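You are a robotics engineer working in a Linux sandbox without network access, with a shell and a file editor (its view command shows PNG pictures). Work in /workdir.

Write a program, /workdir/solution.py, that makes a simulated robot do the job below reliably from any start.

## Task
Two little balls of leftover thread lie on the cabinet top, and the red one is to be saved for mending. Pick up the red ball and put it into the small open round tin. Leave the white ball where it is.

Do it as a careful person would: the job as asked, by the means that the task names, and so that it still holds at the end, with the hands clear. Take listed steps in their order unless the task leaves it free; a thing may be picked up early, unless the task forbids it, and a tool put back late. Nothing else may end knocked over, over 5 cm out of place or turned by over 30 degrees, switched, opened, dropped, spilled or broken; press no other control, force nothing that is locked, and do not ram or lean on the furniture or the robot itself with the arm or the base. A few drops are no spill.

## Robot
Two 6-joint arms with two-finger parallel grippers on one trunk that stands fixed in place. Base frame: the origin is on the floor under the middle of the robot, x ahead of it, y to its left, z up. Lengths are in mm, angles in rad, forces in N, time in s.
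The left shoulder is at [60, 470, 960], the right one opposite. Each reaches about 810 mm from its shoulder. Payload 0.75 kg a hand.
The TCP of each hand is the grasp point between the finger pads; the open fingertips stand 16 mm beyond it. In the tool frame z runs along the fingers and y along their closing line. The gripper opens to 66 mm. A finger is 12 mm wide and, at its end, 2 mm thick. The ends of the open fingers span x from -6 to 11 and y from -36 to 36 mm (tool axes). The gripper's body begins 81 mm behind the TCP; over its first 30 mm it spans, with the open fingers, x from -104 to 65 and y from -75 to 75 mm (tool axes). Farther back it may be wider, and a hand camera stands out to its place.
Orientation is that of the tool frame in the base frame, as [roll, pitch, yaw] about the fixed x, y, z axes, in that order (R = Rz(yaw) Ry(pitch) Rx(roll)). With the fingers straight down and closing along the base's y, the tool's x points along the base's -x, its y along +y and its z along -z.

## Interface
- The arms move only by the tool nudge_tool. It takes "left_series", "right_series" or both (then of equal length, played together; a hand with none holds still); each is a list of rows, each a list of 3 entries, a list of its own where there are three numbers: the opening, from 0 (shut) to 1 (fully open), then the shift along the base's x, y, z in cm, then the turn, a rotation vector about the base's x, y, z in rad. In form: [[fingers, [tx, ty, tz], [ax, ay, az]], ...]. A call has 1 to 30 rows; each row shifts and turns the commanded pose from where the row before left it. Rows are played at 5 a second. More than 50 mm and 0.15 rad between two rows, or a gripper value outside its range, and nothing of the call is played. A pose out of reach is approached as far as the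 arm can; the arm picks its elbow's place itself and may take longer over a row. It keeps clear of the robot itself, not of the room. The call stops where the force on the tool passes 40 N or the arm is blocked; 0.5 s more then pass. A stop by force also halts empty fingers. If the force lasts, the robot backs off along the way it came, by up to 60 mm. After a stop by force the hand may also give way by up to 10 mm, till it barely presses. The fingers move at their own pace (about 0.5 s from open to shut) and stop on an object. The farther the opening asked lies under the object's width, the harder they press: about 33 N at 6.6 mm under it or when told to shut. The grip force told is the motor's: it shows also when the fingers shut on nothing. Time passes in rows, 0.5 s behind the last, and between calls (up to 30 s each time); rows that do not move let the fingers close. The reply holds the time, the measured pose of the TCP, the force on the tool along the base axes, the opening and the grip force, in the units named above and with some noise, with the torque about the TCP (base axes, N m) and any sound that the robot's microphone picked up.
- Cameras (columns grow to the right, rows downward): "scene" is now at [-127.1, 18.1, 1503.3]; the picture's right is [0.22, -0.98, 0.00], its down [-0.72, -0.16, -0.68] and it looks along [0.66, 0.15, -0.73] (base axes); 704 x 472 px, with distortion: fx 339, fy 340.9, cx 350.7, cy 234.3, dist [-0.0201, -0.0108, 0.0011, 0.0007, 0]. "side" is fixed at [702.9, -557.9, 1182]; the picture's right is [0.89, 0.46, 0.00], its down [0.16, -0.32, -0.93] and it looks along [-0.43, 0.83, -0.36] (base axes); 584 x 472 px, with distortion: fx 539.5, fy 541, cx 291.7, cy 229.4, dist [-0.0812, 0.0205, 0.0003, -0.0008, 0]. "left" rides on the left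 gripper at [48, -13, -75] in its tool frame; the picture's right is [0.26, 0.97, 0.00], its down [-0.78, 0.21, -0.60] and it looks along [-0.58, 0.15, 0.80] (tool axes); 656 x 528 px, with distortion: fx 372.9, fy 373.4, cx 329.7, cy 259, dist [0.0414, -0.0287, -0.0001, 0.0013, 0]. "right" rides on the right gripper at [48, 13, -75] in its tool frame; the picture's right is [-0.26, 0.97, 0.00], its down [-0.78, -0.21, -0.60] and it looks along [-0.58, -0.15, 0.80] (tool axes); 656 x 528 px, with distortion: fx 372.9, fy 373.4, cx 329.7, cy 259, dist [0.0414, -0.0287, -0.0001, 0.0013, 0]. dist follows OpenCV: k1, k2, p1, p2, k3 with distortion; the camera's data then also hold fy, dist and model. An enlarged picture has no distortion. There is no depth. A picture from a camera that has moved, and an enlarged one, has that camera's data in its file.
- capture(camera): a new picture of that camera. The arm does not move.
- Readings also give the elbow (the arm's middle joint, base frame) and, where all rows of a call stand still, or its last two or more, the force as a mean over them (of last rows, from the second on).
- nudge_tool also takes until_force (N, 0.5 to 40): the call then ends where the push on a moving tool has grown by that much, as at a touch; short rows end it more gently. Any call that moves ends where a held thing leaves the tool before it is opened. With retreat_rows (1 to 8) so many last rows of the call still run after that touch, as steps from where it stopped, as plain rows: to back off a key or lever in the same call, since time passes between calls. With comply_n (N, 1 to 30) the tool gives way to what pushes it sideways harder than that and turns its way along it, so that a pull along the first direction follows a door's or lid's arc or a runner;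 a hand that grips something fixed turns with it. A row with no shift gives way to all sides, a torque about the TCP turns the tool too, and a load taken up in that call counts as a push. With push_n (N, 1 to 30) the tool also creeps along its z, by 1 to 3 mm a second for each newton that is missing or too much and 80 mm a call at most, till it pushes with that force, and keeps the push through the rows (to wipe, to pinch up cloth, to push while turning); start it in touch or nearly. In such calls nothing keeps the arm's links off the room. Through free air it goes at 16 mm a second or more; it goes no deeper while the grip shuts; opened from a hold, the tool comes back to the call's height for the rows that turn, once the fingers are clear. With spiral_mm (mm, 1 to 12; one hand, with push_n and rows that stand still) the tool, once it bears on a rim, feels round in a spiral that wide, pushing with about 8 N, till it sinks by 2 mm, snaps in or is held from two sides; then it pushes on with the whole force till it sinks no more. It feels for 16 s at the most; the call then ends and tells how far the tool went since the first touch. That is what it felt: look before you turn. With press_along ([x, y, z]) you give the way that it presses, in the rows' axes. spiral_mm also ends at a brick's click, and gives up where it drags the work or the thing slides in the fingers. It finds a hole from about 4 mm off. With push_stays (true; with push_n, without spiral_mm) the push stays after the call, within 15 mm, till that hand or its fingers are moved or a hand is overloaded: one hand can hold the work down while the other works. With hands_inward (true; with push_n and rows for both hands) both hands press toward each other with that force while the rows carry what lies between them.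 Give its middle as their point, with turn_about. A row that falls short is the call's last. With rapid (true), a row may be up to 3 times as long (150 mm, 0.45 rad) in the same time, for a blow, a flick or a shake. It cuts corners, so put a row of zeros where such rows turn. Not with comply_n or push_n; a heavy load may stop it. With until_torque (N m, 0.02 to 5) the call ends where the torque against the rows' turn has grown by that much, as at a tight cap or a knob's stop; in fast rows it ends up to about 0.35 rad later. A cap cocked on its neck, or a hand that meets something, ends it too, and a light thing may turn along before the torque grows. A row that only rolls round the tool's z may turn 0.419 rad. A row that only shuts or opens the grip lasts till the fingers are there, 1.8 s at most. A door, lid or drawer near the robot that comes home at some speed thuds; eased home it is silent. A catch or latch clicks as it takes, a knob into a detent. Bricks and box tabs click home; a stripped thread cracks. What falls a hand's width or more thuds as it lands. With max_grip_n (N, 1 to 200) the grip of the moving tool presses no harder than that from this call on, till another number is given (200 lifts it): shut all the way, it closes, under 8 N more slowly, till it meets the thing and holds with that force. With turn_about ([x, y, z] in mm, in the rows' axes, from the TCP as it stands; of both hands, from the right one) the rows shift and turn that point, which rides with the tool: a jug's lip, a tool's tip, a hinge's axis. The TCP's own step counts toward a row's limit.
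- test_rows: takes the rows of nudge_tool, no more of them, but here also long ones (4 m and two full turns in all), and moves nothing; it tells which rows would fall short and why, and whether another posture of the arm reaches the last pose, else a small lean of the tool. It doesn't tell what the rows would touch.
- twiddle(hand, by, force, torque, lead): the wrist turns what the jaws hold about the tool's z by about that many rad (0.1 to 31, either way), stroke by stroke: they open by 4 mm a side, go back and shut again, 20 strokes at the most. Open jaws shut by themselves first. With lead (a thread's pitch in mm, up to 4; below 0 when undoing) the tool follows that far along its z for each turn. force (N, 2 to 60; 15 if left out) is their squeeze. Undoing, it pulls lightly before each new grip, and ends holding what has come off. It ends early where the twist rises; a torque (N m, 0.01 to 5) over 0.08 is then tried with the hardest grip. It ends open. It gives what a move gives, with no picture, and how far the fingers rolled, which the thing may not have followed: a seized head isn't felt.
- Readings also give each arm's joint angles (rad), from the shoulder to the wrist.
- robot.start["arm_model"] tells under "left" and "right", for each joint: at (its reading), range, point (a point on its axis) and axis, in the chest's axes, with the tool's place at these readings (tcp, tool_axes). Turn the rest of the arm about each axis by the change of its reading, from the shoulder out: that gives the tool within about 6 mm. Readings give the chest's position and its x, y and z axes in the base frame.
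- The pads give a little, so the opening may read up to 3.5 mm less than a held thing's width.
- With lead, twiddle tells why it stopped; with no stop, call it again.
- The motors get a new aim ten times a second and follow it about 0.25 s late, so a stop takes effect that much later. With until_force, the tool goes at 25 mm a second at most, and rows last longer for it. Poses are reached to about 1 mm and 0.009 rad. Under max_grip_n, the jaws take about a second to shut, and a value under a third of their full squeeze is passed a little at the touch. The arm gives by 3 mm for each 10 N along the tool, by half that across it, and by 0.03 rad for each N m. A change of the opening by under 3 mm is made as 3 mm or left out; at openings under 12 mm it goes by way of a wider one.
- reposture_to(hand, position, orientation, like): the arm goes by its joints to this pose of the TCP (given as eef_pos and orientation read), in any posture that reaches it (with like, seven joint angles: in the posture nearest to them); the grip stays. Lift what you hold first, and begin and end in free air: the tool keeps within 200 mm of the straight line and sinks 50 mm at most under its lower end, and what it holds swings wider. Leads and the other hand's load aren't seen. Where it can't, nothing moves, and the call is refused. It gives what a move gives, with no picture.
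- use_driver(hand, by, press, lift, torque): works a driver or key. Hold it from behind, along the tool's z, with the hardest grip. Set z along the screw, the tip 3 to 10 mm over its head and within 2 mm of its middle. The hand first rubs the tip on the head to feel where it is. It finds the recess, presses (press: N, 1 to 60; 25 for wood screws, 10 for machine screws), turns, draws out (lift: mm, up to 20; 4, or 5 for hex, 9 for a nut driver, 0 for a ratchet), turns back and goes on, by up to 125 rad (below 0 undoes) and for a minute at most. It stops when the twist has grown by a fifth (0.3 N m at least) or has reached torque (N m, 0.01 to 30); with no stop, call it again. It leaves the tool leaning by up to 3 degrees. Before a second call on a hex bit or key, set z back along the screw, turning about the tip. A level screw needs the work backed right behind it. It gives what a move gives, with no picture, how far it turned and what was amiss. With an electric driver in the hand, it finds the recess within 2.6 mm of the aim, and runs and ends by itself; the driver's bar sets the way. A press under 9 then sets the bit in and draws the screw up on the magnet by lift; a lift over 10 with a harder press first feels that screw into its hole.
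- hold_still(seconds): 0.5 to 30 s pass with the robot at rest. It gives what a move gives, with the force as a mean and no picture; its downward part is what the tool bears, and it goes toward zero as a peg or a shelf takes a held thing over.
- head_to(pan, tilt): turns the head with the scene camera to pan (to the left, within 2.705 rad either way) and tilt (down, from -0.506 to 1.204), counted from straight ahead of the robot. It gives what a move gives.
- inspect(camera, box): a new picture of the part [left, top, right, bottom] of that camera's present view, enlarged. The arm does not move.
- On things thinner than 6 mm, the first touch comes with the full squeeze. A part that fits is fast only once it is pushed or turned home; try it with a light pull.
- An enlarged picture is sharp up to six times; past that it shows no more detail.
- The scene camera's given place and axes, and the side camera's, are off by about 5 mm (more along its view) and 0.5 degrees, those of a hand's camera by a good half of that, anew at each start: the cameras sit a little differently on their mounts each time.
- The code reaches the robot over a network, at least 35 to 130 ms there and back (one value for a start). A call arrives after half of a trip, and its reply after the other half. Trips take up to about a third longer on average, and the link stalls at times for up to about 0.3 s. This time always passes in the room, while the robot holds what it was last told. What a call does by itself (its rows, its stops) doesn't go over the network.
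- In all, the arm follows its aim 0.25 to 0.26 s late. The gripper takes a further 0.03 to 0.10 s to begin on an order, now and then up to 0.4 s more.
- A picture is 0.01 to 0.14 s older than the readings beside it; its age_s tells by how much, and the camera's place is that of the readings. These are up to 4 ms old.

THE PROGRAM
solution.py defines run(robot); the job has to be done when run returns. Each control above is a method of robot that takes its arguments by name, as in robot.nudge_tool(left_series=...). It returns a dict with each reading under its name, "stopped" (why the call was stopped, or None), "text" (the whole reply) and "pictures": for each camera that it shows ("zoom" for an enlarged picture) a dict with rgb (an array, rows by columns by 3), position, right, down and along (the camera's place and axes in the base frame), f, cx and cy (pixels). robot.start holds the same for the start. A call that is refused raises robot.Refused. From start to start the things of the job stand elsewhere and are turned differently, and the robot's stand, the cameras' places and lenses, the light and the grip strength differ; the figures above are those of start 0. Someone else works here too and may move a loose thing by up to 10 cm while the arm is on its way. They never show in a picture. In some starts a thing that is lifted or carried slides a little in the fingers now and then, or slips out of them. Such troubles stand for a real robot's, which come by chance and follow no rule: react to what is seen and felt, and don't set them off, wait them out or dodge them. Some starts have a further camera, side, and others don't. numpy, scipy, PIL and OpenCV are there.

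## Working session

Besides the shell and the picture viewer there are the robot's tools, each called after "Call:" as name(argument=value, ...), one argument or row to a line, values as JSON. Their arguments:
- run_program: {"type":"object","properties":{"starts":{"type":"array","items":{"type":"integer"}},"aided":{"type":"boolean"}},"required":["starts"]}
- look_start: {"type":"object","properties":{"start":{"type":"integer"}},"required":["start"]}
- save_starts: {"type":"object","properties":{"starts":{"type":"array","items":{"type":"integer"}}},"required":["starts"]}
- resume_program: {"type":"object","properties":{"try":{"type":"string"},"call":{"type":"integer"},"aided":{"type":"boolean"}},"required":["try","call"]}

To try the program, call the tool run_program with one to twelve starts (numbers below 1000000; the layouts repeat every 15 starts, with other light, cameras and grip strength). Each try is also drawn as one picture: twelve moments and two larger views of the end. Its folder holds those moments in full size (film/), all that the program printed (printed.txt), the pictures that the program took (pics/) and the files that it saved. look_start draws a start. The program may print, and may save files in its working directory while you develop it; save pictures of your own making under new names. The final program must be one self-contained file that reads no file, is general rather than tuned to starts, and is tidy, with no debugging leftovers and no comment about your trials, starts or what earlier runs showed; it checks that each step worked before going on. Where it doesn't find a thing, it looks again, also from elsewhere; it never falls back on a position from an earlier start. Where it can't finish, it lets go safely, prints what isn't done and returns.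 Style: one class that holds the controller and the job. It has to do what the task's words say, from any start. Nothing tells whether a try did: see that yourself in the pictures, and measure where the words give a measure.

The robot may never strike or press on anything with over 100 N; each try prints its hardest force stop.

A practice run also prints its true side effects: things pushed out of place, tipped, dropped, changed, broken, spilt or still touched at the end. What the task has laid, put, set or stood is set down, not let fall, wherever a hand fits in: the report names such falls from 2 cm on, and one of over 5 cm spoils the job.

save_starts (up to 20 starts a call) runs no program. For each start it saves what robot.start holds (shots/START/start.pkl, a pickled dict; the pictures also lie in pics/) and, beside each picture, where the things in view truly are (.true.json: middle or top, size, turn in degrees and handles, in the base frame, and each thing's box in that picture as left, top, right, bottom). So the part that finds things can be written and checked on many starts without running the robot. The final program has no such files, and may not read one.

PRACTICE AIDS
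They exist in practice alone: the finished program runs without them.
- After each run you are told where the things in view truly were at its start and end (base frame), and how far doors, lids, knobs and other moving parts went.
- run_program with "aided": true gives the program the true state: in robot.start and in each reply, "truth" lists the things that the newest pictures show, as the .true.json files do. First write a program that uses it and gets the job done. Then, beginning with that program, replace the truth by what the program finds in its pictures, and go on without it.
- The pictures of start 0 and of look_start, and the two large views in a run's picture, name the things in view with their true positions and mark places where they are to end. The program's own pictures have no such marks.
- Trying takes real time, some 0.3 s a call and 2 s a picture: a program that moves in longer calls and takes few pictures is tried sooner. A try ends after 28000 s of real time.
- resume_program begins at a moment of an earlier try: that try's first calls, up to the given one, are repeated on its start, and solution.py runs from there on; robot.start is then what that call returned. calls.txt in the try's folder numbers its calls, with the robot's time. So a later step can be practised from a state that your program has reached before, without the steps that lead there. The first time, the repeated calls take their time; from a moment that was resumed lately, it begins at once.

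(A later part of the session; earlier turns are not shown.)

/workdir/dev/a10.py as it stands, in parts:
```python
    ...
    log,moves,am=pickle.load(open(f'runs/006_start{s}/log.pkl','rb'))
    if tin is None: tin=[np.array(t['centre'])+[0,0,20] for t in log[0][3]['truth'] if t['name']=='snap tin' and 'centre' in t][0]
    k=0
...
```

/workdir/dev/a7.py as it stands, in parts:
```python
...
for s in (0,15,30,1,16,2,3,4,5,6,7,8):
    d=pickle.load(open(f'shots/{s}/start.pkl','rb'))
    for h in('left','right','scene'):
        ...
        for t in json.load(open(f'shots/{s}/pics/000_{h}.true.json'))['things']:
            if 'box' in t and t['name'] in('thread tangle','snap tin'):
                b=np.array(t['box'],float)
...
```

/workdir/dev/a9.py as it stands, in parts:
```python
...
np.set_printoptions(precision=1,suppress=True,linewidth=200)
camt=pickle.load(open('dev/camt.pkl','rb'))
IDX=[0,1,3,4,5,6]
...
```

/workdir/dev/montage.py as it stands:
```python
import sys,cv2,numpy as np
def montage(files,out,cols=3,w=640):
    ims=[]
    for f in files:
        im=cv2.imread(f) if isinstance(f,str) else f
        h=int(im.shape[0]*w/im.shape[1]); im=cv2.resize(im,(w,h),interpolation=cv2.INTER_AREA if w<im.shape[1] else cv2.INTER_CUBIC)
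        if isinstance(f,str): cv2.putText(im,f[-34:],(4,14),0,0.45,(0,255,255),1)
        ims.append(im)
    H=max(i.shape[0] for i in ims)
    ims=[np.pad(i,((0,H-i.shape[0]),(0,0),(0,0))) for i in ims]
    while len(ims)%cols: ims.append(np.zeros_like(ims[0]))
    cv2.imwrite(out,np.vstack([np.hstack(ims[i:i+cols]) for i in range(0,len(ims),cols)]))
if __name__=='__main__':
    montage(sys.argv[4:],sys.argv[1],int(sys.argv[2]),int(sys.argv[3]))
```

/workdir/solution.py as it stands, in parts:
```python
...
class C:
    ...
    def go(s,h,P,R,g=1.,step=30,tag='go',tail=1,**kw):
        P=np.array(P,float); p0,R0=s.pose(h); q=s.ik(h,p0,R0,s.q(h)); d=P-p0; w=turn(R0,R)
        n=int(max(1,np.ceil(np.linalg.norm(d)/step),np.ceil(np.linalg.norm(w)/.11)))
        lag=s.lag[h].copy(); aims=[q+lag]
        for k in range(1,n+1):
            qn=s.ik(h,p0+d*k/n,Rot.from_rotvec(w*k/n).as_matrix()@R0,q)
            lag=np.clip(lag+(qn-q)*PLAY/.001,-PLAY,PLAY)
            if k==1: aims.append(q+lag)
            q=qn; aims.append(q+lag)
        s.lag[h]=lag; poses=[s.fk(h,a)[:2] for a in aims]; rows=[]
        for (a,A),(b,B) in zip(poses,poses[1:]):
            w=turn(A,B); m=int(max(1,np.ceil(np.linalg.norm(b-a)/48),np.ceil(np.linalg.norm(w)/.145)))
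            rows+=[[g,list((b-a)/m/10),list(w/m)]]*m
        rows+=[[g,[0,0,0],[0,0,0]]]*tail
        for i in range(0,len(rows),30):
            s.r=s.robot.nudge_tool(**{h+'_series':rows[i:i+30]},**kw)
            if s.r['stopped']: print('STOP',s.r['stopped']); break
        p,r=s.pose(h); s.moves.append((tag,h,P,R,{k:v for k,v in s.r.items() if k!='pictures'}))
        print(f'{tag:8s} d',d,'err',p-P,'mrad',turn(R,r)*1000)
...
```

View /workdir/dev/m1.png

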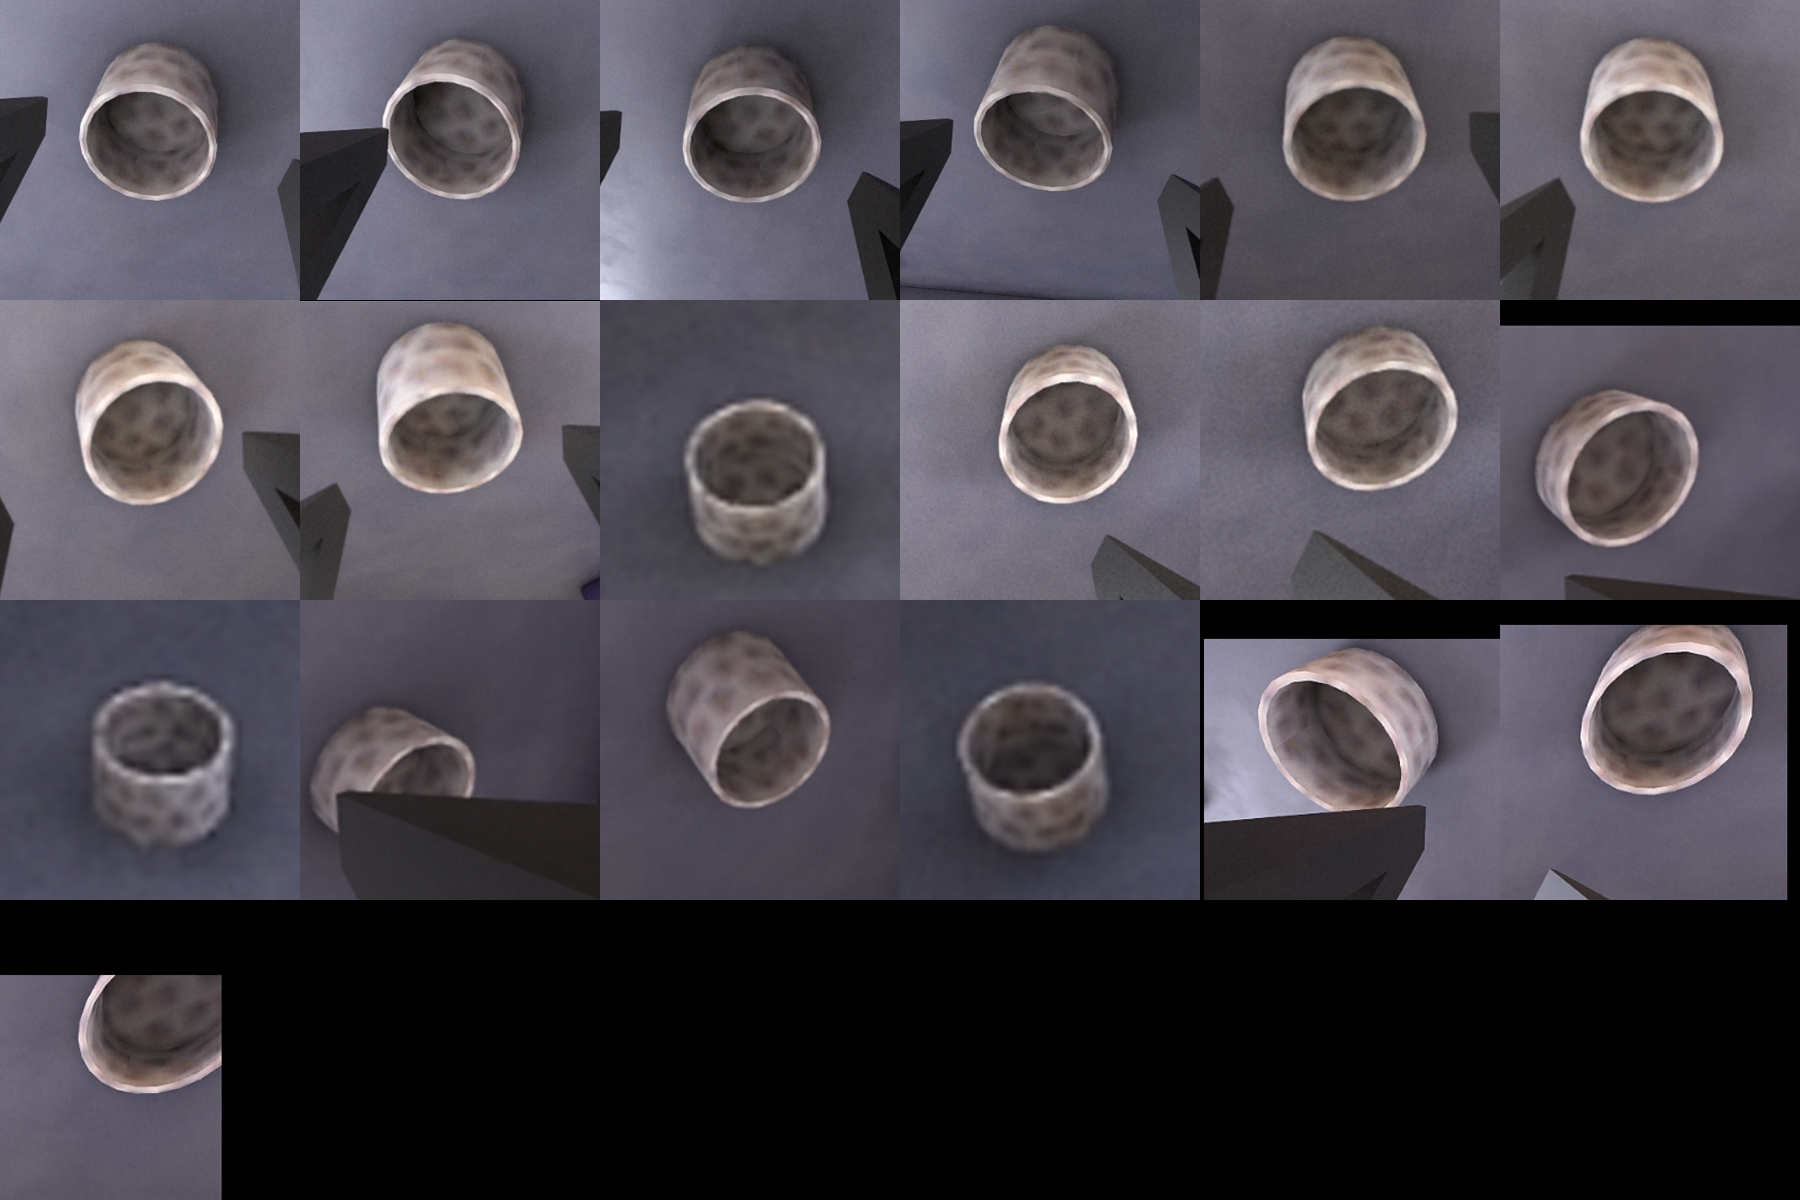

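```bash
cd /workdir && cp solution.py dev/calrun.py && cat > dev/job.py <<'EOF'
"""Pick up the red ball of thread and set it down in the small open tin.

Lengths are in mm and angles in rad. Places are in the base frame unless marked as tool frame.
"""
import cv2
import numpy as np
from scipy.spatial.transform import Rotation

# The arms.
SIDES = {"left": 1, "right": -1}
JOINTS = [0, 1, 3, 4, 5, 6]
STICTION = np.array([2, 22, 8, 2, 4, 2]) * 1e-3  # how far a moving joint trails its aim
WRIST_REACH = 588
WRIST_TO_TCP = 200
MAX_LEAN = 0.55
PLATFORM_FRONT, PLATFORM_TOP = 180, 855  # the deck that the arms stand on

# The hand, in the tool frame.
FULL_GAP = 66
TIP = np.array([3.3, 0, 16])
TIP_HALF_WIDTH = 5.2
GRIP_FORCE = 6
# Straight edges and outline of a finger; y counts outward from its pad.
FINGER_EDGES = np.array([
    [[-1.9, -0.3, 16], [8.5, -0.2, 16]], [[-1.9, -0.3, 16], [-12.5, 2.6, -14]],
    [[7.9, 1.9, 16], [13.9, 14.7, -14]], [[1.6, 1.7, -1.2], [-6.4, 3.8, -24]],
    [[1.6, 1.7, -1.2], [5.8, 4.2, -24]]])
FINGER_HULL = np.array([[-3, -1, 17], [10, -1, 17], [10, 3, 17], [-3, 3, 17],
                        [-30, -1, -45], [22, -1, -45], [22, 30, -45], [-30, 30, -45]])
# Spheres (x, y, z, radius) round the fingers, the rail, the camera, the drive and the wrist.
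HAND_SPHERES = np.array([
    [3, -32, 6, 10], [3, 32, 6, 10], [0, -38, -18, 16], [0, 38, -18, 16],
    [0, -42, -50, 26], [0, 42, -50, 26], [0, -55, -95, 30], [0, 55, -95, 30],
    [52, 0, -90, 28], [-85, 0, -118, 42], [0, 0, -140, 45], [0, 0, -200, 50]])

# The things.
USUAL_TOP = 760  # first guess for the height of the cabinet top, which is then measured
BALL_RADIUS, BALL_HEIGHT, BALL_AREA = 14, 15, 470
TIN_RADIUS, RIM_RADIUS, RIM_WIDTH, TIN_HEIGHT = 30, 28.3, 3, 40
HEIGHTS = {"ball": BALL_HEIGHT / 2, "tin": TIN_HEIGHT}
GRASP_CLEARANCE = 3  # of the fingertips over the top
INSERTION = 16  # of the fingertips under the rim
CARRY_HEIGHT = TIN_HEIGHT + 30

# The part of the room in the arms' reach, mapped at one cell a millimetre.
MAP_CORNER = np.array([150, -500])
MAP_CELLS = np.stack(np.meshgrid(np.arange(700), np.arange(1000)), -1).astype(np.float32) + MAP_CORNER

# The belief holds the joints' zero errors, the head camera's pose error, the top and the things.
SLOTS = {"left": slice(0, 6), "right": slice(6, 12), "scene": slice(12, 18),
         "top": 18, "ball": slice(19, 21), "tin": slice(21, 23)}
JOINT_DOUBT = np.array([0.03, 0.03, 0.03, 0.06, 0.04, 0.06])
TCP_DOUBT = 8
ROUNDS = 8


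class ThreadSaver:
    """Finds the ball and the tin, calibrates the arms on them and does the job."""

    def __init__(self, robot):
        self.robot = robot
        self.readings = robot.start
        self.arms = {hand: self.arm_model(hand) for hand in SIDES}
        self.trail = {hand: np.zeros(6) for hand in SIDES}
        self.opening = dict.fromkeys(SIDES, 1.0)
        self.camera_shift = {}
        self.belief = np.zeros(23)
        self.belief[SLOTS["top"]] = USUAL_TOP
        self.doubt = np.diag(np.r_[np.zeros(12), [6] * 3, [0.009] * 3, 100, [1000] * 4] ** 2)
        for hand in SIDES:
            moves = self.forward(hand, self.joints(hand))[2][:3]
            certainty = np.diag(JOINT_DOUBT ** -2) + moves.T @ moves / TCP_DOUBT ** 2
            self.doubt[SLOTS[hand], SLOTS[hand]] = np.linalg.inv(certainty)
        self.narrow_way = None
        self.scraps = []
        self.free_room = np.full(MAP_CELLS.shape[:2], 1000.0)

    # ---------------------------------------------------------------- kinematics

    def arm_model(self, hand):
        model = self.readings["arm_model"][hand]
        chest, axes = np.array(self.readings["chest position"]), np.array(self.readings["chest axes"])
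        return {"at": np.array(model["at"])[JOINTS],
                "points": np.array(model["point"])[JOINTS] @ axes + chest,
                "axes": np.array(model["axis"])[JOINTS] @ axes,
                "tcp": np.array(model["tcp"]) @ axes + chest,
                "tool": Rotation.from_matrix((np.array(model["tool_axes"]) @ axes).T).as_matrix()}

    def forward(self, hand, angles):
        """The TCP's place, the tool's axes and the Jacobian at these joint angles."""
        arm = self.arms[hand]
        steps = Rotation.from_rotvec(arm["axes"] * (angles - arm["at"])[:, None]).as_matrix()
        turn, shift, pivots, axes = np.eye(3), np.zeros(3), [], []
        for step, point, axis in zip(steps, arm["points"], arm["axes"]):
            pivots.append(turn @ point + shift)
            axes.append(turn @ axis)
            turn, shift = turn @ step, shift + turn @ (point - step @ point)
        place = turn @ arm["tcp"] + shift
        return place, turn @ arm["tool"], np.c_[np.cross(axes, place - pivots), axes].T

    def inverse(self, hand, place, tool, angles):
        """The joint angles, next to the given ones, that bring the tool to this pose."""
        for _ in range(30):
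            now, now_tool, jacobian = self.forward(hand, angles)
            step = np.linalg.solve(jacobian, np.r_[place - now, self.turn_between(now_tool, tool)])
            if np.abs(step).max() < 1e-5:
                return angles
            angles = angles + step / max(1, np.abs(step).max() / 0.3)
        raise RuntimeError(f"the {hand} arm does not reach {np.round(place)}")

    def joints(self, hand):
        """The joint angles that fit the tool's pose as it is read."""
        tool = Rotation.from_euler("xyz", self.readings[f"{hand}_orientation"]).as_matrix()
        angles = np.array(self.readings[f"{hand}_joint angles"])[JOINTS]
        return self.inverse(hand, np.array(self.readings[f"{hand}_eef_pos"]), tool, angles)

    def pose(self, hand):
        """The calibrated pose of the tool."""
        return self.forward(hand, self.joints(hand) + self.belief[SLOTS[hand]])[:2]

    def gap(self, hand):
        return self.readings[f"{hand}_finger_gap"]

    @staticmethod
    def turn_between(first, second):
        return Rotation.from_matrix(second @ first.T).as_rotvec()

    @staticmethod
    def downward(yaw, lean=0.0):
        """Tool axes with the fingers down, leaning toward yaw, and a level closing line."""
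        return Rotation.from_euler("ZY", [yaw, -lean]).as_matrix() @ np.diag([-1.0, 1, -1])

    # ---------------------------------------------------------------- seeing

    def photograph(self, camera):
        """A picture without distortion, with its camera's data and a mask of its clear part."""
        if camera == "scene":
            whole = self.robot.capture(camera=camera)["pictures"][camera]
            view = self.make_view(whole, camera)
            corners = MAP_CELLS[[0, 0, -1, -1], [0, -1, 0, -1]]
            pixels = self.project(view, corners, self.top).clip(0, whole["rgb"].shape[1::-1])
            box = np.r_[pixels.min(0), pixels.max(0)].astype(int).tolist()
            return self.make_view(self.robot.inspect(camera=camera, box=box)["pictures"]["zoom"], camera)
        return self.make_view(self.robot.capture(camera=camera)["pictures"][camera], camera)

    def make_view(self, picture, camera):
        lens = np.array([[picture["f"], 0, picture["cx"]],
                         [0, picture.get("fy", picture["f"]), picture["cy"]], [0, 0, 1]])
        distortion = np.array(picture.get("dist", np.zeros(5)), float)
        rgb = picture["rgb"].astype(np.float32)
        view = {"camera": camera, "lens": lens, "rgb": cv2.undistort(rgb, lens, distortion),
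                "clear": cv2.undistort(np.ones(rgb.shape[:2], np.float32), lens, distortion),
                "origin": np.array(picture["position"], float),
                "axes": np.array([picture["right"], picture["down"], picture["along"]], float)}
        if camera in SIDES:
            view["joints"] = self.joints(camera)
            place, tool, _ = self.forward(camera, view["joints"])
            view["origin"], view["axes"] = (view["origin"] - place) @ tool, view["axes"] @ tool
            if camera not in self.camera_shift:
                self.camera_shift[camera] = self.fit_fingers(view)
            view["origin"] += self.camera_shift[camera]
            for finger in self.on_fingers(FINGER_HULL, self.gap(camera)):
                outline = self.to_pixels(view, view["origin"], view["axes"], finger)
                cv2.fillConvexPoly(view["clear"], cv2.convexHull(outline.astype(np.int32)), 0)
        return view

    @staticmethod
    def on_fingers(points, gap):
        return np.array([(points + [0, gap / 2, 0]) * [1, side, 1] for side in (-1, 1)])

    def fit_fingers(self, view):
        """How far the hand camera sits off its stated place, from where it shows the fingers' edges."""
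        edges = self.on_fingers(FINGER_EDGES, self.gap(view["camera"])).reshape(-1, 2, 1, 3)
        points = edges[:, 0] + np.linspace(0.12, 0.88, 10)[:, None] * (edges[:, 1] - edges[:, 0])
        pixels = self.to_pixels(view, view["origin"], view["axes"], points)
        across = (pixels[:, -1:] - pixels[:, :1])[..., ::-1] * [1, -1]
        across /= np.linalg.norm(across, axis=-1, keepdims=True)
        shift = np.zeros(3)
        for step, count, blur in ((1.0, 11, 2.5), (0.25, 6, 1.0)):
            image = cv2.GaussianBlur(np.log(view["rgb"] + 12), (0, 0), blur)
            line = np.arange(-count, count + 1) * step
            shifts = shift + np.stack(np.meshgrid(line, line, line), -1).reshape(-1, 3)
            pixels = self.to_pixels(view, view["origin"] + shifts[:, None, None], view["axes"], points)
            one, other = (self.sample(image, (pixels + side * across).reshape(len(shifts), -1, 2))
                          for side in (-1.2 * blur, 1.2 * blur))
            shift = shifts[np.sqrt(np.linalg.norm(one - other, axis=-1)).mean(1).argmax()]
        return shift

    def camera_pose(self, view):
        """The camera's calibrated place and axes, and how they follow the errors of its carrier."""
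        errors = self.belief[SLOTS[view["camera"]]]
        if view["camera"] == "scene":
            origin = view["origin"] + errors[:3]
            return origin, Rotation.from_rotvec(errors[3:]).apply(view["axes"]), origin, np.eye(6)
        place, tool, jacobian = self.forward(view["camera"], view["joints"] + errors)
        return place + tool @ view["origin"], view["axes"] @ tool.T, place, jacobian

    @staticmethod
    def to_pixels(view, origin, axes, points):
        local = (points - origin) @ (view["lens"] @ axes).T
        return np.where(local[..., 2:] > 1, local[..., :2] / np.maximum(local[..., 2:], 1), -10)

    def project(self, view, spots, height):
        """The pixels that show these spots of a level plane."""
        origin, axes = self.camera_pose(view)[:2]
        points = np.concatenate([spots, np.full(spots.shape[:-1] + (1,), height)], -1)
        return self.to_pixels(view, origin, axes, points)

    @staticmethod
    def sample(image, pixels):
        return cv2.remap(image, pixels.astype(np.float32), None, cv2.INTER_LINEAR)

    def overhead(self, view, height, spots=MAP_CELLS):
        """The picture as a map of a level plane, and the cells of it that are in clear view."""
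        pixels = self.project(view, spots, height)
        return self.sample(view["rgb"], pixels), self.sample(view["clear"], pixels) > 0.99

    @staticmethod
    def is_red(rgb):
        red, green, blue = np.moveaxis(rgb, -1, 0)
        return (red > 1.5 * green + 6) & (np.abs(green - blue) < 0.4 * (red - green))

    @staticmethod
    def blobs(mask, least, most):
        """The patches of a map that are no larger than a ball, as arrays of spots."""
        mask = cv2.morphologyEx(mask.astype(np.uint8), cv2.MORPH_OPEN, np.ones((3, 3)))
        count, labels, stats, _ = cv2.connectedComponentsWithStats(mask)
        return [MAP_CELLS[labels == k] for k in range(1, count)
                if least < stats[k, 4] < most and stats[k, 2:4].max() < 5 * BALL_RADIUS]

    def find_ball(self, view):
        """The pixel of the red ball's middle and whether all of the ball shows, or None."""
        height = self.top + HEIGHTS["ball"]
        rgb, clear = self.overhead(view, height)
        patches = self.blobs(self.is_red(rgb) & clear, 0.15 * BALL_AREA, 3 * BALL_AREA)
        if not patches:
            return None
        patch = max(patches, key=len)
        middle = patch.mean(0)
        origin = self.camera_pose(view)[0]
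        slant = (middle - origin[:2]) / (origin[2] - height) * BALL_HEIGHT / 4
        spread, ways = np.linalg.eigh(np.cov(patch.T) - np.outer(slant, slant))
        border = middle + (patch - middle) * 1.2
        whole = (4 * np.pi * np.sqrt(max(spread.prod(), 0)) > 0.7 * BALL_AREA
                 and self.overhead(view, height, border[None])[1].all())
        if whole:
            self.narrow_way = np.arctan2(ways[1, 0], ways[0, 0])
        return self.project(view, middle[None], height), whole

    def find_tin(self, view):
        """Pixels along the tin's bright rim and whether most of it shows, or None."""
        height = self.top + TIN_HEIGHT
        rgb, clear = self.overhead(view, height)
        plan = cv2.GaussianBlur(np.log(rgb.mean(-1) + 8), (0, 0), 1.0)
        angles = np.linspace(0, 2 * np.pi, 48, endpoint=False)
        ways = np.c_[np.cos(angles), np.sin(angles)]
        radii = RIM_RADIUS * np.array([0.86, 0.93, 1, 1.07, 1.14])
        votes = np.zeros(radii.shape + plan.shape, np.float32)

        def shifted(image, by):
            return np.roll(image, np.round(by).astype(int), (1, 0))

        for way in ways[:24:2]:
            ridge = (plan - np.maximum(shifted(plan, 4 * way), shifted(plan, -4 * way))).clip(0, 0.12) * clear
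            for tally, radius in zip(votes, radii):
                tally += shifted(ridge, radius * way) + shifted(ridge, -radius * way)
        for _ in range(3):
            size, row, column = np.unravel_index(votes.argmax(), votes.shape)
            rim = self.trace_rim(view, MAP_CELLS[row, column], radii[size], ways)
            if rim is not None:
                return self.project(view, rim, height), len(rim) > 0.45 * len(ways)
            votes[:, max(row - 8, 0):row + 8, max(column - 8, 0):column + 8] = 0
        return None

    def trace_rim(self, view, middle, radius, ways):
        """Spots on the crest of a thin bright ring near this circle, or None if there is no such ring."""
        step = 0.25
        radii = radius + np.arange(-10, 10, step)
        rgb, clear = self.overhead(view, self.top + TIN_HEIGHT, middle + radii[:, None] * ways[:, None])
        grey = cv2.GaussianBlur(rgb.mean(-1), (13, 1), 2) + 8
        half = int(RIM_WIDTH / 2 / step)
        slope = np.gradient(grey, axis=1)
        crest = np.roll(slope, half, 1) - np.roll(slope, -half, 1)
        contrast = np.log(grey / np.maximum(np.roll(grey, 2 * half, 1), np.roll(grey, -2 * half, 1)))
        hidden = (~clear | self.is_red(rgb)).astype(np.uint8)
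        shown = cv2.dilate(hidden, np.ones((1, 4 * half + 1))) == 0
        shapes = np.c_[np.ones(len(ways)), ways, ways[:, 0] ** 2 - ways[:, 1] ** 2, ways.prod(1)]
        each, curve = np.arange(len(ways)), np.full(len(ways), radius)
        for window in (4, 2.5, 1.5):
            best = np.where(np.abs(radii - curve[:, None]) < window, crest, -np.inf).argmax(1)
            good = shown[each, best] & (contrast[each, best] > 0.03)
            fit = np.linalg.solve(shapes[good].T @ shapes[good] + 0.05 * np.eye(5),
                                  shapes[good].T @ (radii[best] - radius)[good])
            curve = radius + shapes @ fit
        good &= np.abs(radii[best] - curve) < 0.8
        if good.sum() < max(0.35 * len(ways), 0.65 * shown[each, best].sum()):
            return None
        return (middle + radii[best, None] * ways)[good]

    # ---------------------------------------------------------------- believing

    @property
    def top(self):
        return self.belief[SLOTS["top"]]

    def spot(self, thing):
        return self.belief[SLOTS[thing]].copy()

    def cast(self, view, pixels, height):
        """Where the rays of these pixels meet a level plane, and their slopes."""
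        origin, axes = self.camera_pose(view)[:2]
        rays = np.c_[pixels, np.ones(len(pixels))] @ np.linalg.inv(view["lens"]).T @ axes
        slopes = rays / rays[:, 2:]
        return origin + slopes * (height - origin[2]), slopes

    def misfit(self, view, thing, pixels):
        """How far a sighting lies off the belief, in units of its noise, and the Jacobian of that."""
        origin, _, pivot, carrier = self.camera_pose(view)
        hits, slopes = self.cast(view, pixels, self.top + HEIGHTS[thing])
        offsets = hits[:, :2] - self.spot(thing)
        if thing == "tin":
            radii = np.linalg.norm(offsets, axis=1)
            ways, errors, noise = offsets / radii[:, None], radii - RIM_RADIUS, 0.9
        else:
            ways, errors, noise = np.eye(2), offsets[0], 0.4
        slants = (ways * slopes[:, :2]).sum(1)
        levers = np.c_[ways, -slants]
        jacobian = np.zeros((len(errors), len(self.belief)))
        jacobian[:, SLOTS[view["camera"]]] = np.c_[levers, np.cross(hits - pivot, levers)] @ carrier
        jacobian[:, SLOTS["top"]] = slants
        jacobian[:, SLOTS[thing]] = -ways
        noise += 0.002 * np.linalg.norm(hits[0] - origin)
        return errors / noise, jacobian / noise

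    def learn(self, view, thing, pixels, whole):
        """Take a sighting into the belief (iterated Kalman step); one that won't fit means a moved thing."""
        slot, before = SLOTS[thing], self.belief.copy()
        seen = self.cast(view, pixels, self.top + HEIGHTS[thing])[0][:, :2].mean(0)
        for drift in (0.2, 200):
            prior, doubt = before.copy(), self.doubt.copy()
            doubt[slot, slot] += np.eye(2) * drift ** 2
            self.belief = prior.copy()
            self.belief[slot] = seen
            for _ in range(6):
                errors, jacobian = self.misfit(view, thing, pixels)
                if not whole:
                    errors, jacobian = errors / 10, jacobian / 10
                surprise = errors + jacobian @ (prior - self.belief)
                weights = np.linalg.inv(jacobian @ doubt @ jacobian.T + np.eye(len(errors)))
                gain = doubt @ jacobian.T @ weights
                self.belief = prior - gain @ surprise
            self.chi = (drift, surprise @ weights @ surprise)
            if surprise @ weights @ surprise < 25:
                self.doubt = doubt - gain @ jacobian @ doubt
                return True
        self.belief = before
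        return False
EOF
cat > dev/t1.py <<'EOF'
import pickle,sys,time,glob,json,types; sys.path.insert(0,'dev')
import numpy as np, cv2
from job import *
from montage import montage
np.set_printoptions(precision=1,suppress=True,linewidth=200)
camt=pickle.load(open('dev/camt.pkl','rb'))
bad=[]
for s in range(35):
    d=pickle.load(open(f'shots/{s}/start.pkl','rb'))
    j=ThreadSaver(types.SimpleNamespace(start=d)); out=f'{s:2d}'
    for c in('scene','left','right'):
        T=json.load(open(glob.glob(f'shots/{s}/pics/*{c}.true.json')[0])); T=T if isinstance(T,list) else T['things']
        tin=[np.array(t['centre']) for t in T if t['name']=='snap tin' and 'centre' in t]
        red=[np.array(t['centre']) for t in T if t['name']=='thread tangle' and t['yaw']!=-90]
        j.belief[18]=772
        t0=time.time(); v=j.make_view(d['pictures'][c],c); t1=time.time(); a=j.find_tin(v); t2=time.time(); b=j.find_ball(v); t3=time.time()
        out+=f' | {c[0]}'
        if c!='scene': out+=f' cam {np.abs(j.camera_shift[c]-camt[s,c]).max():.1f}'
        for nm,r,tr in(('tin',a,tin),('ball',b,red)):
            if r is None: out+=f' {nm} '+('MISS    ' if tr else '-       ')
            else:
                x=j.cast(v,r[0],772+HEIGHTS[nm])[0][:,:2].mean(0)
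                out+=f' {nm} '+(f'{np.linalg.norm(x-tr[0][:2]):4.0f}' if tr else 'XTRA')+f' {len(r[0]):2d}{"w" if r[1] else "p"}'
            if (r is None)==bool(tr):
                im=v['rgb'].astype(np.uint8)[...,::-1].copy()
                if r is not None:
                    for u in r[0]: cv2.circle(im,tuple(u.astype(int)),2,(0,255,0),-1)
                cv2.putText(im,f'{s} {c} {nm}',(10,30),0,1,(0,255,255),2); bad.append(cv2.resize(im,(656,528)))
    print(out)
print(t1-t0,t2-t1,t3-t2,len(bad)); montage(bad[:30],'dev/m1.png',6,320)
EOF
python3 dev/t1.py
```

```text
 0 | s tin MISS     ball   10  1w | l cam 0.3 tin   14 23w ball MISS     | r cam 0.4 tin MISS     ball   70  1w
 1 | s tin   18 34w ball   13  1w | l cam 0.1 tin   23 39w ball   26  1w | r cam 0.3 tin MISS     ball   15  1w
 2 | s tin MISS     ball    7  1w | l cam 0.2 tin MISS     ball   18  1p | r cam 0.4 tin MISS     ball   19  1w
 3 | s tin   13 46w ball   11  1w | l cam 0.1 tin MISS     ball MISS     | r cam 0.4 tin MISS     ball   22  1p
 4 | s tin   16 40w ball   12  1w | l cam 0.2 tin   18 19p ball MISS     | r cam 0.2 tin   15 35w ball MISS    
 5 | s tin    6 35w ball    7  1w | l cam 0.1 tin MISS     ball MISS     | r cam 0.1 tin   12 47w ball    8  1w
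 6 | s tin   12 43w ball   10  1w | l cam 0.1 tin   15 38w ball MISS     | r cam 0.3 tin    9 38w ball MISS    
 7 | s tin    2 34w ball    3  1w | l cam 0.1 tin MISS     ball MISS     | r cam 0.2 tin MISS     ball MISS    
 8 | s tin    3 39w ball    1  1w | l cam 0.3 tin   11 48w ball MISS     | r cam 0.4 tin MISS     ball MISS    
 9 | s tin   12 38w ball   13  1w | l cam 0.2 tin MISS     ball MISS     | r cam 0.6 tin   14 22w ball MISS    
10 | s tin    8 38w ball    6  1w | l cam 0.2 tin   14 47w ball MISS     | r cam 0.5 tin   27 42w ball MISS    
11 | s tin MISS     ball XTRA  1w | l cam 0.3 tin MISS     ball -        | r cam 0.7 tin MISS     ball XTRA  1w
12 | s tin    7 39w ball    9  1w | l cam 0.1 tin   12 34w ball   22  1w | r cam 0.3 tin MISS     ball   21  1w
13 | s tin MISS     ball    8  1w | l cam 0.2 tin   28 47w ball   27  1w | r cam 0.1 tin MISS     ball MISS    
14 | s tin    7 33w ball    2  1w | l cam 0.1 tin MISS     ball MISS     | r cam 0.2 tin   16 23w ball MISS    
15 | s tin MISS     ball    8  1w | l cam 0.0 tin   19 48w ball MISS     | r cam 0.2 tin MISS     ball   47  1w
16 | s tin    8 36w ball    6  1w | l cam 0.1 tin   22 48w ball   23  1w | r cam 0.2 tin MISS     ball MISS    
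17 | s tin MISS     ball    8  1w | l cam 0.2 tin MISS     ball MISS     | r cam 0.4 tin MISS     ball   17  1w
18 | s tin    8 45w ball   12  1w | l cam 0.1 tin   15 21p ball MISS     | r cam 0.6 tin MISS     ball MISS    
19 | s tin    6 37w ball    8  1w | l cam 0.2 tin   15 19p ball MISS     | r cam 0.2 tin MISS     ball MISS    
20 | s tin    3 36w ball    4  1w | l cam 0.5 tin   23 23w ball MISS     | r cam 0.4 tin   23 35w ball    9  1p
21 | s tin   10 43w ball   11  1w | l cam 0.2 tin   22 33w ball MISS     | r cam 0.2 tin    4 36w ball MISS    
22 | s tin    8 39w ball    7  1w | l cam 0.2 tin   16 48w ball  267  1w | r cam 0.1 tin MISS     ball MISS    
23 | s tin    9 42w ball    5  1w | l cam 0.4 tin   11 48w ball MISS     | r cam 0.4 tin MISS     ball   11  1p
24 | s tin   10 35w ball    9  1w | l cam 0.1 tin MISS     ball MISS     | r cam 0.4 tin   26 21p ball    6  1p
25 | s tin   10 44w ball   11  1w | l cam 0.4 tin   13 47w ball MISS     | r cam 0.5 tin MISS     ball MISS    
26 | s tin    7 42w ball XTRA  1w | l cam 0.2 tin MISS     ball -        | r cam 0.1 tin MISS     ball XTRA  1w
27 | s tin    9 37w ball   10  1w | l cam 0.0 tin   23 32w ball   30  1w | r cam 0.2 tin MISS     ball   22  1w
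28 | s tin MISS     ball    4  1w | l cam 0.0 tin   32 47w ball  524  1p | r cam 0.4 tin MISS     ball MISS    
29 | s tin    5 43w ball    5  1w | l cam 0.4 tin MISS     ball   15  1w | r cam 0.2 tin   33 28w ball MISS    
30 | s tin    9 34w ball    7  1w | l cam 0.1 tin   19 17p ball MISS     | r cam 0.1 tin MISS     ball   72  1w
31 | s tin MISS     ball    6  1w | l cam 0.1 tin   23 46w ball MISS     | r cam 0.2 tin MISS     ball   15  1w
32 | s tin   10 32w ball   12  1w | l cam 0.1 tin MISS     ball   17  1p | r cam 0.1 tin   19 37w ball MISS    
33 | s tin    3 41w ball    5  1w | l cam 0.1 tin MISS     ball MISS     | r cam 0.4 tin MISS     ball   24  1p
34 | s tin   10 37w ball    5  1w | l cam 0.4 tin   10 29w ball MISS     | r cam 0.2 tin   14 42w ball MISS    
0.1314859390258789 0.0823051929473877 0.03467440605163574 89
```

```bash
cd /workdir && python3 - <<'EOF'
s=open('dev/t1.py').read()
s=s.replace("if (r is None)==bool(tr):","""vis=False
            if tr:
                u=j.project(v,tr[0][None,:2],772+HEIGHTS[nm])[0]; vis=10<u[0]<640 and 10<u[1]<460 and v['clear'][int(u[1]),int(u[0])]>.5
            if (r is None and vis) or (r is not None and tr and np.linalg.norm(x-tr[0][:2])>60):""")
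s=s.replace("cv2.putText","if tr: cv2.circle(im,tuple(u.astype(int)),30,(255,255,0),1)\n                cv2.putText").replace("    print(out)\n","").replace("if r is not None:\n                    for u in r[0]: cv2.circle(im,tuple(u.astype","if r is not None:\n                    for w in r[0]: cv2.circle(im,tuple(w.astype").replace("6,320","6,330")
open('dev/t1.py','w').write(s)
EOF
python3 dev/t1.py
```

```text
0.12421202659606934 0.06963920593261719 0.04036235809326172 12
```

View /workdir/dev/m1.png

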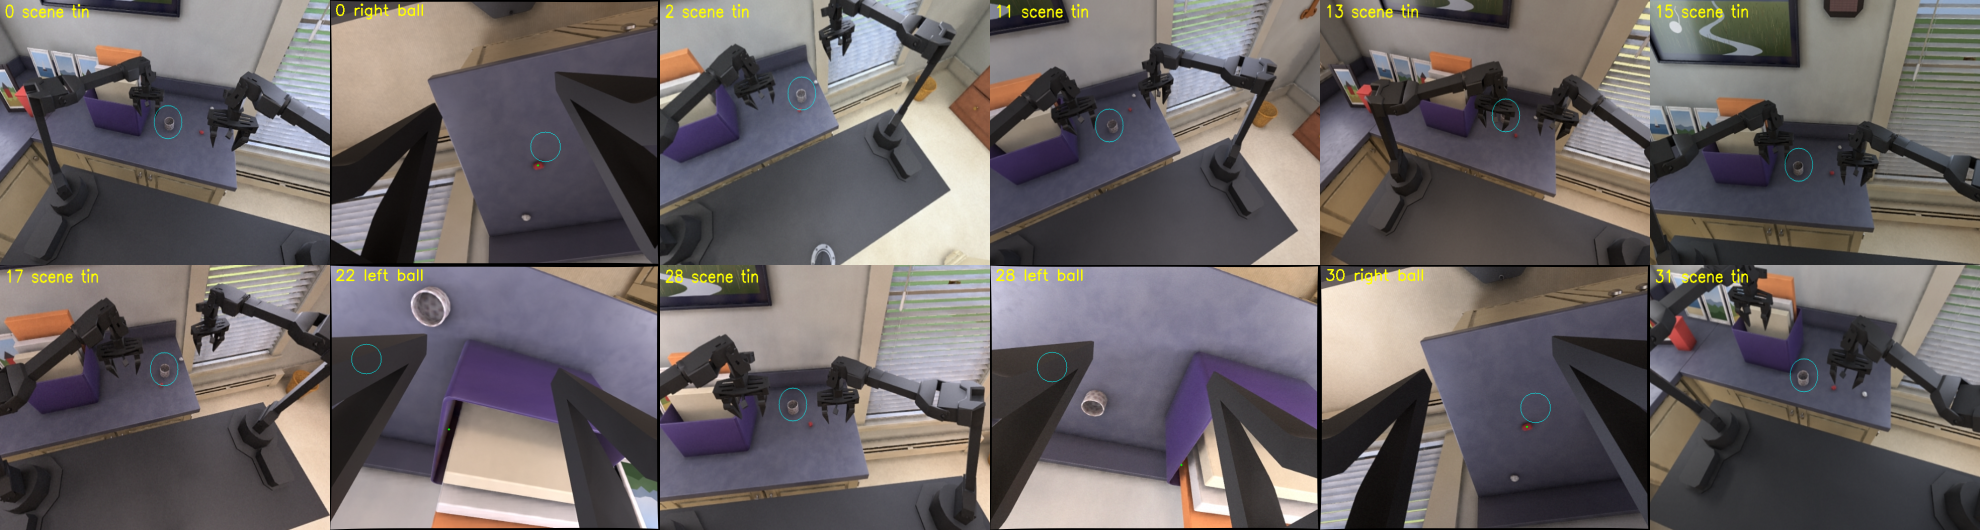

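```bash
cd /workdir && cat > dev/t2.py <<'EOF'
import pickle,sys,time,glob,json,types; sys.path.insert(0,'dev')
import numpy as np, cv2
from job import *
np.set_printoptions(precision=2,suppress=True,linewidth=200)
rows=[]
for s in range(35):
    d=pickle.load(open(f'shots/{s}/start.pkl','rb'))
    j=ThreadSaver(types.SimpleNamespace(start=d)); j.belief[18]=772
    for c in('scene','left','right'):
        v=j.make_view(d['pictures'][c],c); rgb,clear=j.overhead(v,779)
        for p in j.blobs(j.is_red(rgb)&clear,70,1400):
            ij=(p-MAP_CORNER).astype(int); col=np.median(rgb[ij[:,1],ij[:,0]],0); m=p.mean(0)
            a=np.linspace(0,6.28,40); ring=j.overhead(v,779,(m+28*np.c_[np.cos(a),np.sin(a)])[None]); bg=np.median(ring[0][ring[1]],0)
            pur=rgb[clear&(rgb[...,2]>1.8*rgb[...,1])&(rgb[...,0]>1.15*rgb[...,1])]
            print(s,c[0],m.round(),len(p),col.round(),bg.round(),'R/G %.2f (G-B)/(R-G) %.2f R/bg %.2f'%(col[0]/col[1],(col[1]-col[2])/(col[0]-col[1]),col[0]/bg[0]),'purple',np.median(pur,0).round() if len(pur) else '')
EOF
python3 dev/t2.py
```

```text
0 s [572. -58.] 574 [131.  58.  65.] [81. 81. 99.] R/G 2.27 (G-B)/(R-G) -0.10 R/bg 1.62 purple [50. 38. 74.]
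0 r [627. -82.] 764 [120.  45.  48.] [74. 69. 81.] R/G 2.66 (G-B)/(R-G) -0.04 R/bg 1.62 purple 
1 s [437.  62.] 600 [128.  54.  60.] [81. 77. 92.] R/G 2.39 (G-B)/(R-G) -0.08 R/bg 1.58 purple [55. 40. 74.]
1 l [401.  45.] 524 [158.  61.  68.] [113. 112. 135.] R/G 2.59 (G-B)/(R-G) -0.08 R/bg 1.39 purple [72. 53. 99.]
1 l [770. 334.] 162 [20.  8.  6.] [ 75.  63. 102.] R/G 2.37 (G-B)/(R-G) 0.19 R/bg 0.27 purple [72. 53. 99.]
1 l [802. 336.] 253 [29. 14. 14.] [76. 62. 99.] R/G 2.04 (G-B)/(R-G) 0.01 R/bg 0.38 purple [72. 53. 99.]
1 l [828. 344.] 86 [48. 27. 21.] [80. 63. 94.] R/G 1.76 (G-B)/(R-G) 0.30 R/bg 0.60 purple [72. 53. 99.]
1 r [430.  40.] 488 [169.  67.  76.] [106. 105. 129.] R/G 2.51 (G-B)/(R-G) -0.08 R/bg 1.60 purple 
2 s [ 432. -106.] 493 [152.  73.  83.] [ 97.  99. 120.] R/G 2.08 (G-B)/(R-G) -0.12 R/bg 1.57 purple [58. 47. 89.]
2 l [426. -94.] 249 [248. 113. 124.] [202. 205. 236.] R/G 2.19 (G-B)/(R-G) -0.08 R/bg 1.23 purple [ 76.  62. 118.]
2 r [434. -94.] 530 [195.  81.  89.] [115. 118. 140.] R/G 2.40 (G-B)/(R-G) -0.07 R/bg 1.70 purple 
3 s [ 307. -147.] 525 [135.  58.  63.] [ 93.  91. 107.] R/G 2.33 (G-B)/(R-G) -0.06 R/bg 1.46 purple [48. 36. 68.]
3 r [ 296. -133.] 502 [158.  58.  61.] [104.  98. 109.] R/G 2.71 (G-B)/(R-G) -0.03 R/bg 1.52 purple 
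4 s [342. -98.] 532 [123.  52.  54.] [78. 76. 87.] R/G 2.38 (G-B)/(R-G) -0.04 R/bg 1.57 purple [47. 35. 64.]
4 s [746. 377.] 108 [31. 15. 11.] [50. 40. 67.] R/G 2.09 (G-B)/(R-G) 0.21 R/bg 0.62 purple [47. 35. 64.]
5 s [ 421. -171.] 539 [134.  60.  68.] [ 89.  90. 112.] R/G 2.25 (G-B)/(R-G) -0.11 R/bg 1.50 purple [48. 37. 74.]
5 r [ 427. -158.] 517 [135.  49.  54.] [85. 81. 96.] R/G 2.73 (G-B)/(R-G) -0.06 R/bg 1.58 purple 
6 s [254.  -3.] 489 [104.  42.  49.] [65. 66. 82.] R/G 2.47 (G-B)/(R-G) -0.11 R/bg 1.59 purple [43. 32. 61.]
6 l [758. 423.] 345 [62. 33. 24.] [71. 53. 89.] R/G 1.91 (G-B)/(R-G) 0.30 R/bg 0.88 purple [59. 44. 85.]
6 l [821. 435.] 771 [28. 12. 15.] [73. 55. 49.] R/G 2.39 (G-B)/(R-G) -0.20 R/bg 0.38 purple [59. 44. 85.]
7 s [536. 108.] 539 [90. 41. 44.] [60. 59. 70.] R/G 2.19 (G-B)/(R-G) -0.07 R/bg 1.51 purple [46. 34. 64.]
8 s [ 297. -129.] 506 [140.  57.  60.] [ 94.  93. 108.] R/G 2.46 (G-B)/(R-G) -0.04 R/bg 1.49 purple [52. 41. 75.]
9 s [ 498. -198.] 496 [138.  65.  71.] [ 87.  88. 105.] R/G 2.13 (G-B)/(R-G) -0.09 R/bg 1.59 purple [58. 44. 82.]
9 s [838. 340.] 109 [36. 17. 19.] [69. 58. 69.] R/G 2.09 (G-B)/(R-G) -0.07 R/bg 0.52 purple [58. 44. 82.]
10 s [ 285. -127.] 531 [160.  65.  69.] [113. 106. 123.] R/G 2.48 (G-B)/(R-G) -0.05 R/bg 1.42 purple [60. 42. 77.]
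11 s [ 626. -169.] 533 [104.  49.  55.] [68. 67. 82.] R/G 2.15 (G-B)/(R-G) -0.11 R/bg 1.54 purple [46. 34. 67.]
11 r [ 634. -164.] 581 [135.  56.  62.] [80. 79. 95.] R/G 2.40 (G-B)/(R-G) -0.08 R/bg 1.68 purple 
12 s [418.   6.] 508 [126.  54.  59.] [75. 77. 93.] R/G 2.35 (G-B)/(R-G) -0.07 R/bg 1.69 purple [51. 41. 76.]
12 l [415.  -9.] 548 [166.  65.  73.] [121. 124. 147.] R/G 2.54 (G-B)/(R-G) -0.07 R/bg 1.37 purple [ 69.  56. 105.]
12 r [428. -10.] 488 [194.  80.  90.] [120. 124. 151.] R/G 2.41 (G-B)/(R-G) -0.08 R/bg 1.62 purple 
13 s [515.  10.] 540 [99. 42. 44.] [66. 60. 69.] R/G 2.35 (G-B)/(R-G) -0.04 R/bg 1.50 purple [45. 33. 61.]
13 l [491.  19.] 491 [146.  57.  60.] [ 91.  89. 103.] R/G 2.58 (G-B)/(R-G) -0.03 R/bg 1.60 purple [52. 41. 81.]
14 s [ 315. -109.] 510 [123.  52.  59.] [77. 78. 94.] R/G 2.38 (G-B)/(R-G) -0.10 R/bg 1.59 purple [46. 35. 67.]
14 s [833. 390.] 197 [46. 25. 25.] [58. 48. 45.] R/G 1.85 (G-B)/(R-G) 0.02 R/bg 0.80 purple [46. 35. 67.]
15 s [559. -47.] 548 [96. 41. 45.] [57. 58. 68.] R/G 2.33 (G-B)/(R-G) -0.06 R/bg 1.70 purple [39. 30. 58.]
15 r [605. -75.] 685 [107.  41.  41.] [63. 63. 70.] R/G 2.62 (G-B)/(R-G) -0.01 R/bg 1.70 purple 
16 s [432.  54.] 621 [116.  48.  50.] [73. 67. 77.] R/G 2.44 (G-B)/(R-G) -0.03 R/bg 1.59 purple [44. 31. 57.]
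16 l [403.  49.] 522 [143.  53.  55.] [100.  97. 111.] R/G 2.69 (G-B)/(R-G) -0.03 R/bg 1.43 purple [56. 42. 77.]
16 l [801. 364.] 114 [21.  8.  5.] [61. 49. 64.] R/G 2.62 (G-B)/(R-G) 0.26 R/bg 0.34 purple [56. 42. 77.]
16 l [831. 362.] 89 [30. 13.  9.] [61. 50. 59.] R/G 2.27 (G-B)/(R-G) 0.27 R/bg 0.50 purple [56. 42. 77.]
17 s [ 435. -116.] 620 [129.  55.  61.] [81. 76. 88.] R/G 2.36 (G-B)/(R-G) -0.08 R/bg 1.60 purple [49. 35. 66.]
17 s [820. 366.] 437 [48. 26. 21.] [54. 39. 56.] R/G 1.86 (G-B)/(R-G) 0.22 R/bg 0.88 purple [49. 35. 66.]
17 s [829. 377.] 153 [50. 27. 19.] [56. 41. 51.] R/G 1.89 (G-B)/(R-G) 0.32 R/bg 0.90 purple [49. 35. 66.]
17 r [436. -97.] 554 [167.  66.  72.] [ 96.  95. 112.] R/G 2.53 (G-B)/(R-G) -0.06 R/bg 1.74 purple 
18 s [ 304. -166.] 495 [188.  85.  97.] [131. 133. 162.] R/G 2.20 (G-B)/(R-G) -0.11 R/bg 1.44 purple [62. 49. 94.]
19 s [326. -92.] 504 [127.  54.  59.] [80. 78. 95.] R/G 2.36 (G-B)/(R-G) -0.08 R/bg 1.60 purple [50. 37. 71.]
20 s [ 423. -166.] 514 [160.  67.  72.] [112. 112. 131.] R/G 2.37 (G-B)/(R-G) -0.05 R/bg 1.43 purple [63. 50. 91.]
20 r [ 423. -158.] 488 [173.  65.  69.] [109. 107. 123.] R/G 2.65 (G-B)/(R-G) -0.03 R/bg 1.59 purple 
21 s [253.  -1.] 537 [140.  57.  60.] [92. 87. 99.] R/G 2.44 (G-B)/(R-G) -0.03 R/bg 1.52 purple [49. 35. 66.]
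21 s [727. 379.] 100 [40. 22. 17.] [53. 41. 61.] R/G 1.84 (G-B)/(R-G) 0.25 R/bg 0.76 purple [49. 35. 66.]
22 s [544. 113.] 503 [107.  48.  55.] [67. 72. 91.] R/G 2.23 (G-B)/(R-G) -0.12 R/bg 1.59 purple [51. 42. 81.]
22 l [717. 308.] 343 [20.  9. 12.] [ 90.  71. 115.] R/G 2.30 (G-B)/(R-G) -0.29 R/bg 0.23 purple [ 78.  57. 105.]
23 s [ 302. -129.] 521 [136.  56.  64.] [ 89.  89. 109.] R/G 2.44 (G-B)/(R-G) -0.10 R/bg 1.53 purple [55. 41. 77.]
23 r [ 301. -138.] 476 [137.  52.  59.] [ 83.  86. 108.] R/G 2.63 (G-B)/(R-G) -0.09 R/bg 1.64 purple 
24 s [ 502. -196.] 491 [112.  53.  59.] [69. 72. 87.] R/G 2.12 (G-B)/(R-G) -0.10 R/bg 1.62 purple [49. 39. 74.]
24 r [ 503. -191.] 436 [121.  44.  47.] [70. 66. 77.] R/G 2.75 (G-B)/(R-G) -0.05 R/bg 1.74 purple 
25 s [ 273. -117.] 441 [158.  71.  79.] [105. 111. 135.] R/G 2.23 (G-B)/(R-G) -0.09 R/bg 1.50 purple [50. 41. 80.]
26 s [ 629. -143.] 527 [141.  64.  70.] [ 90.  91. 108.] R/G 2.20 (G-B)/(R-G) -0.07 R/bg 1.56 purple [61. 47. 88.]
26 r [ 638. -166.] 556 [152.  65.  71.] [ 93.  94. 112.] R/G 2.35 (G-B)/(R-G) -0.07 R/bg 1.63 purple 
27 s [417.  16.] 487 [132.  59.  65.] [ 80.  84. 101.] R/G 2.23 (G-B)/(R-G) -0.08 R/bg 1.65 purple [52. 40. 74.]
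27 l [413. -16.] 571 [171.  66.  69.] [123. 120. 137.] R/G 2.59 (G-B)/(R-G) -0.03 R/bg 1.39 purple [68. 50. 91.]
27 r [430. -11.] 488 [167.  67.  71.] [103. 104. 122.] R/G 2.50 (G-B)/(R-G) -0.04 R/bg 1.62 purple 
28 s [515.   7.] 529 [130.  57.  62.] [82. 79. 94.] R/G 2.28 (G-B)/(R-G) -0.06 R/bg 1.58 purple [59. 44. 83.]
28 l [806. 431.] 94 [81. 47. 39.] [ 89.  71. 105.] R/G 1.72 (G-B)/(R-G) 0.25 R/bg 0.91 purple [ 81.  62. 116.]
29 s [ 314. -106.] 519 [148.  63.  70.] [ 96.  95. 113.] R/G 2.34 (G-B)/(R-G) -0.08 R/bg 1.54 purple [51. 39. 75.]
29 l [ 316. -126.] 534 [183.  72.  79.] [128. 128. 150.] R/G 2.54 (G-B)/(R-G) -0.06 R/bg 1.43 purple [53. 42. 83.]
30 s [561. -48.] 537 [124.  56.  65.] [ 83.  82. 100.] R/G 2.19 (G-B)/(R-G) -0.13 R/bg 1.49 purple [55. 43. 82.]
30 r [627. -86.] 733 [114.  43.  47.] [68. 65. 78.] R/G 2.62 (G-B)/(R-G) -0.05 R/bg 1.68 purple 
31 s [425.  60.] 547 [119.  53.  59.] [73. 74. 90.] R/G 2.24 (G-B)/(R-G) -0.09 R/bg 1.62 purple [52. 40. 77.]
31 r [436.  42.] 526 [156.  64.  70.] [ 94.  97. 116.] R/G 2.44 (G-B)/(R-G) -0.07 R/bg 1.67 purple 
32 s [ 438. -117.] 561 [142.  61.  63.] [91. 89. 99.] R/G 2.31 (G-B)/(R-G) -0.02 R/bg 1.55 purple [53. 39. 73.]
32 l [427. -95.] 244 [246. 101. 102.] [192. 190. 212.] R/G 2.42 (G-B)/(R-G) -0.01 R/bg 1.28 purple [69. 53. 98.]
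33 s [ 303. -159.] 477 [125.  54.  58.] [82. 84. 98.] R/G 2.31 (G-B)/(R-G) -0.06 R/bg 1.53 purple [39. 31. 59.]
33 r [ 295. -132.] 457 [133.  53.  60.] [ 87.  91. 110.] R/G 2.53 (G-B)/(R-G) -0.09 R/bg 1.53 purple 
34 s [ 334. -101.] 587 [121.  48.  51.] [76. 72. 84.] R/G 2.53 (G-B)/(R-G) -0.04 R/bg 1.58 purple [49. 35. 64.]
```

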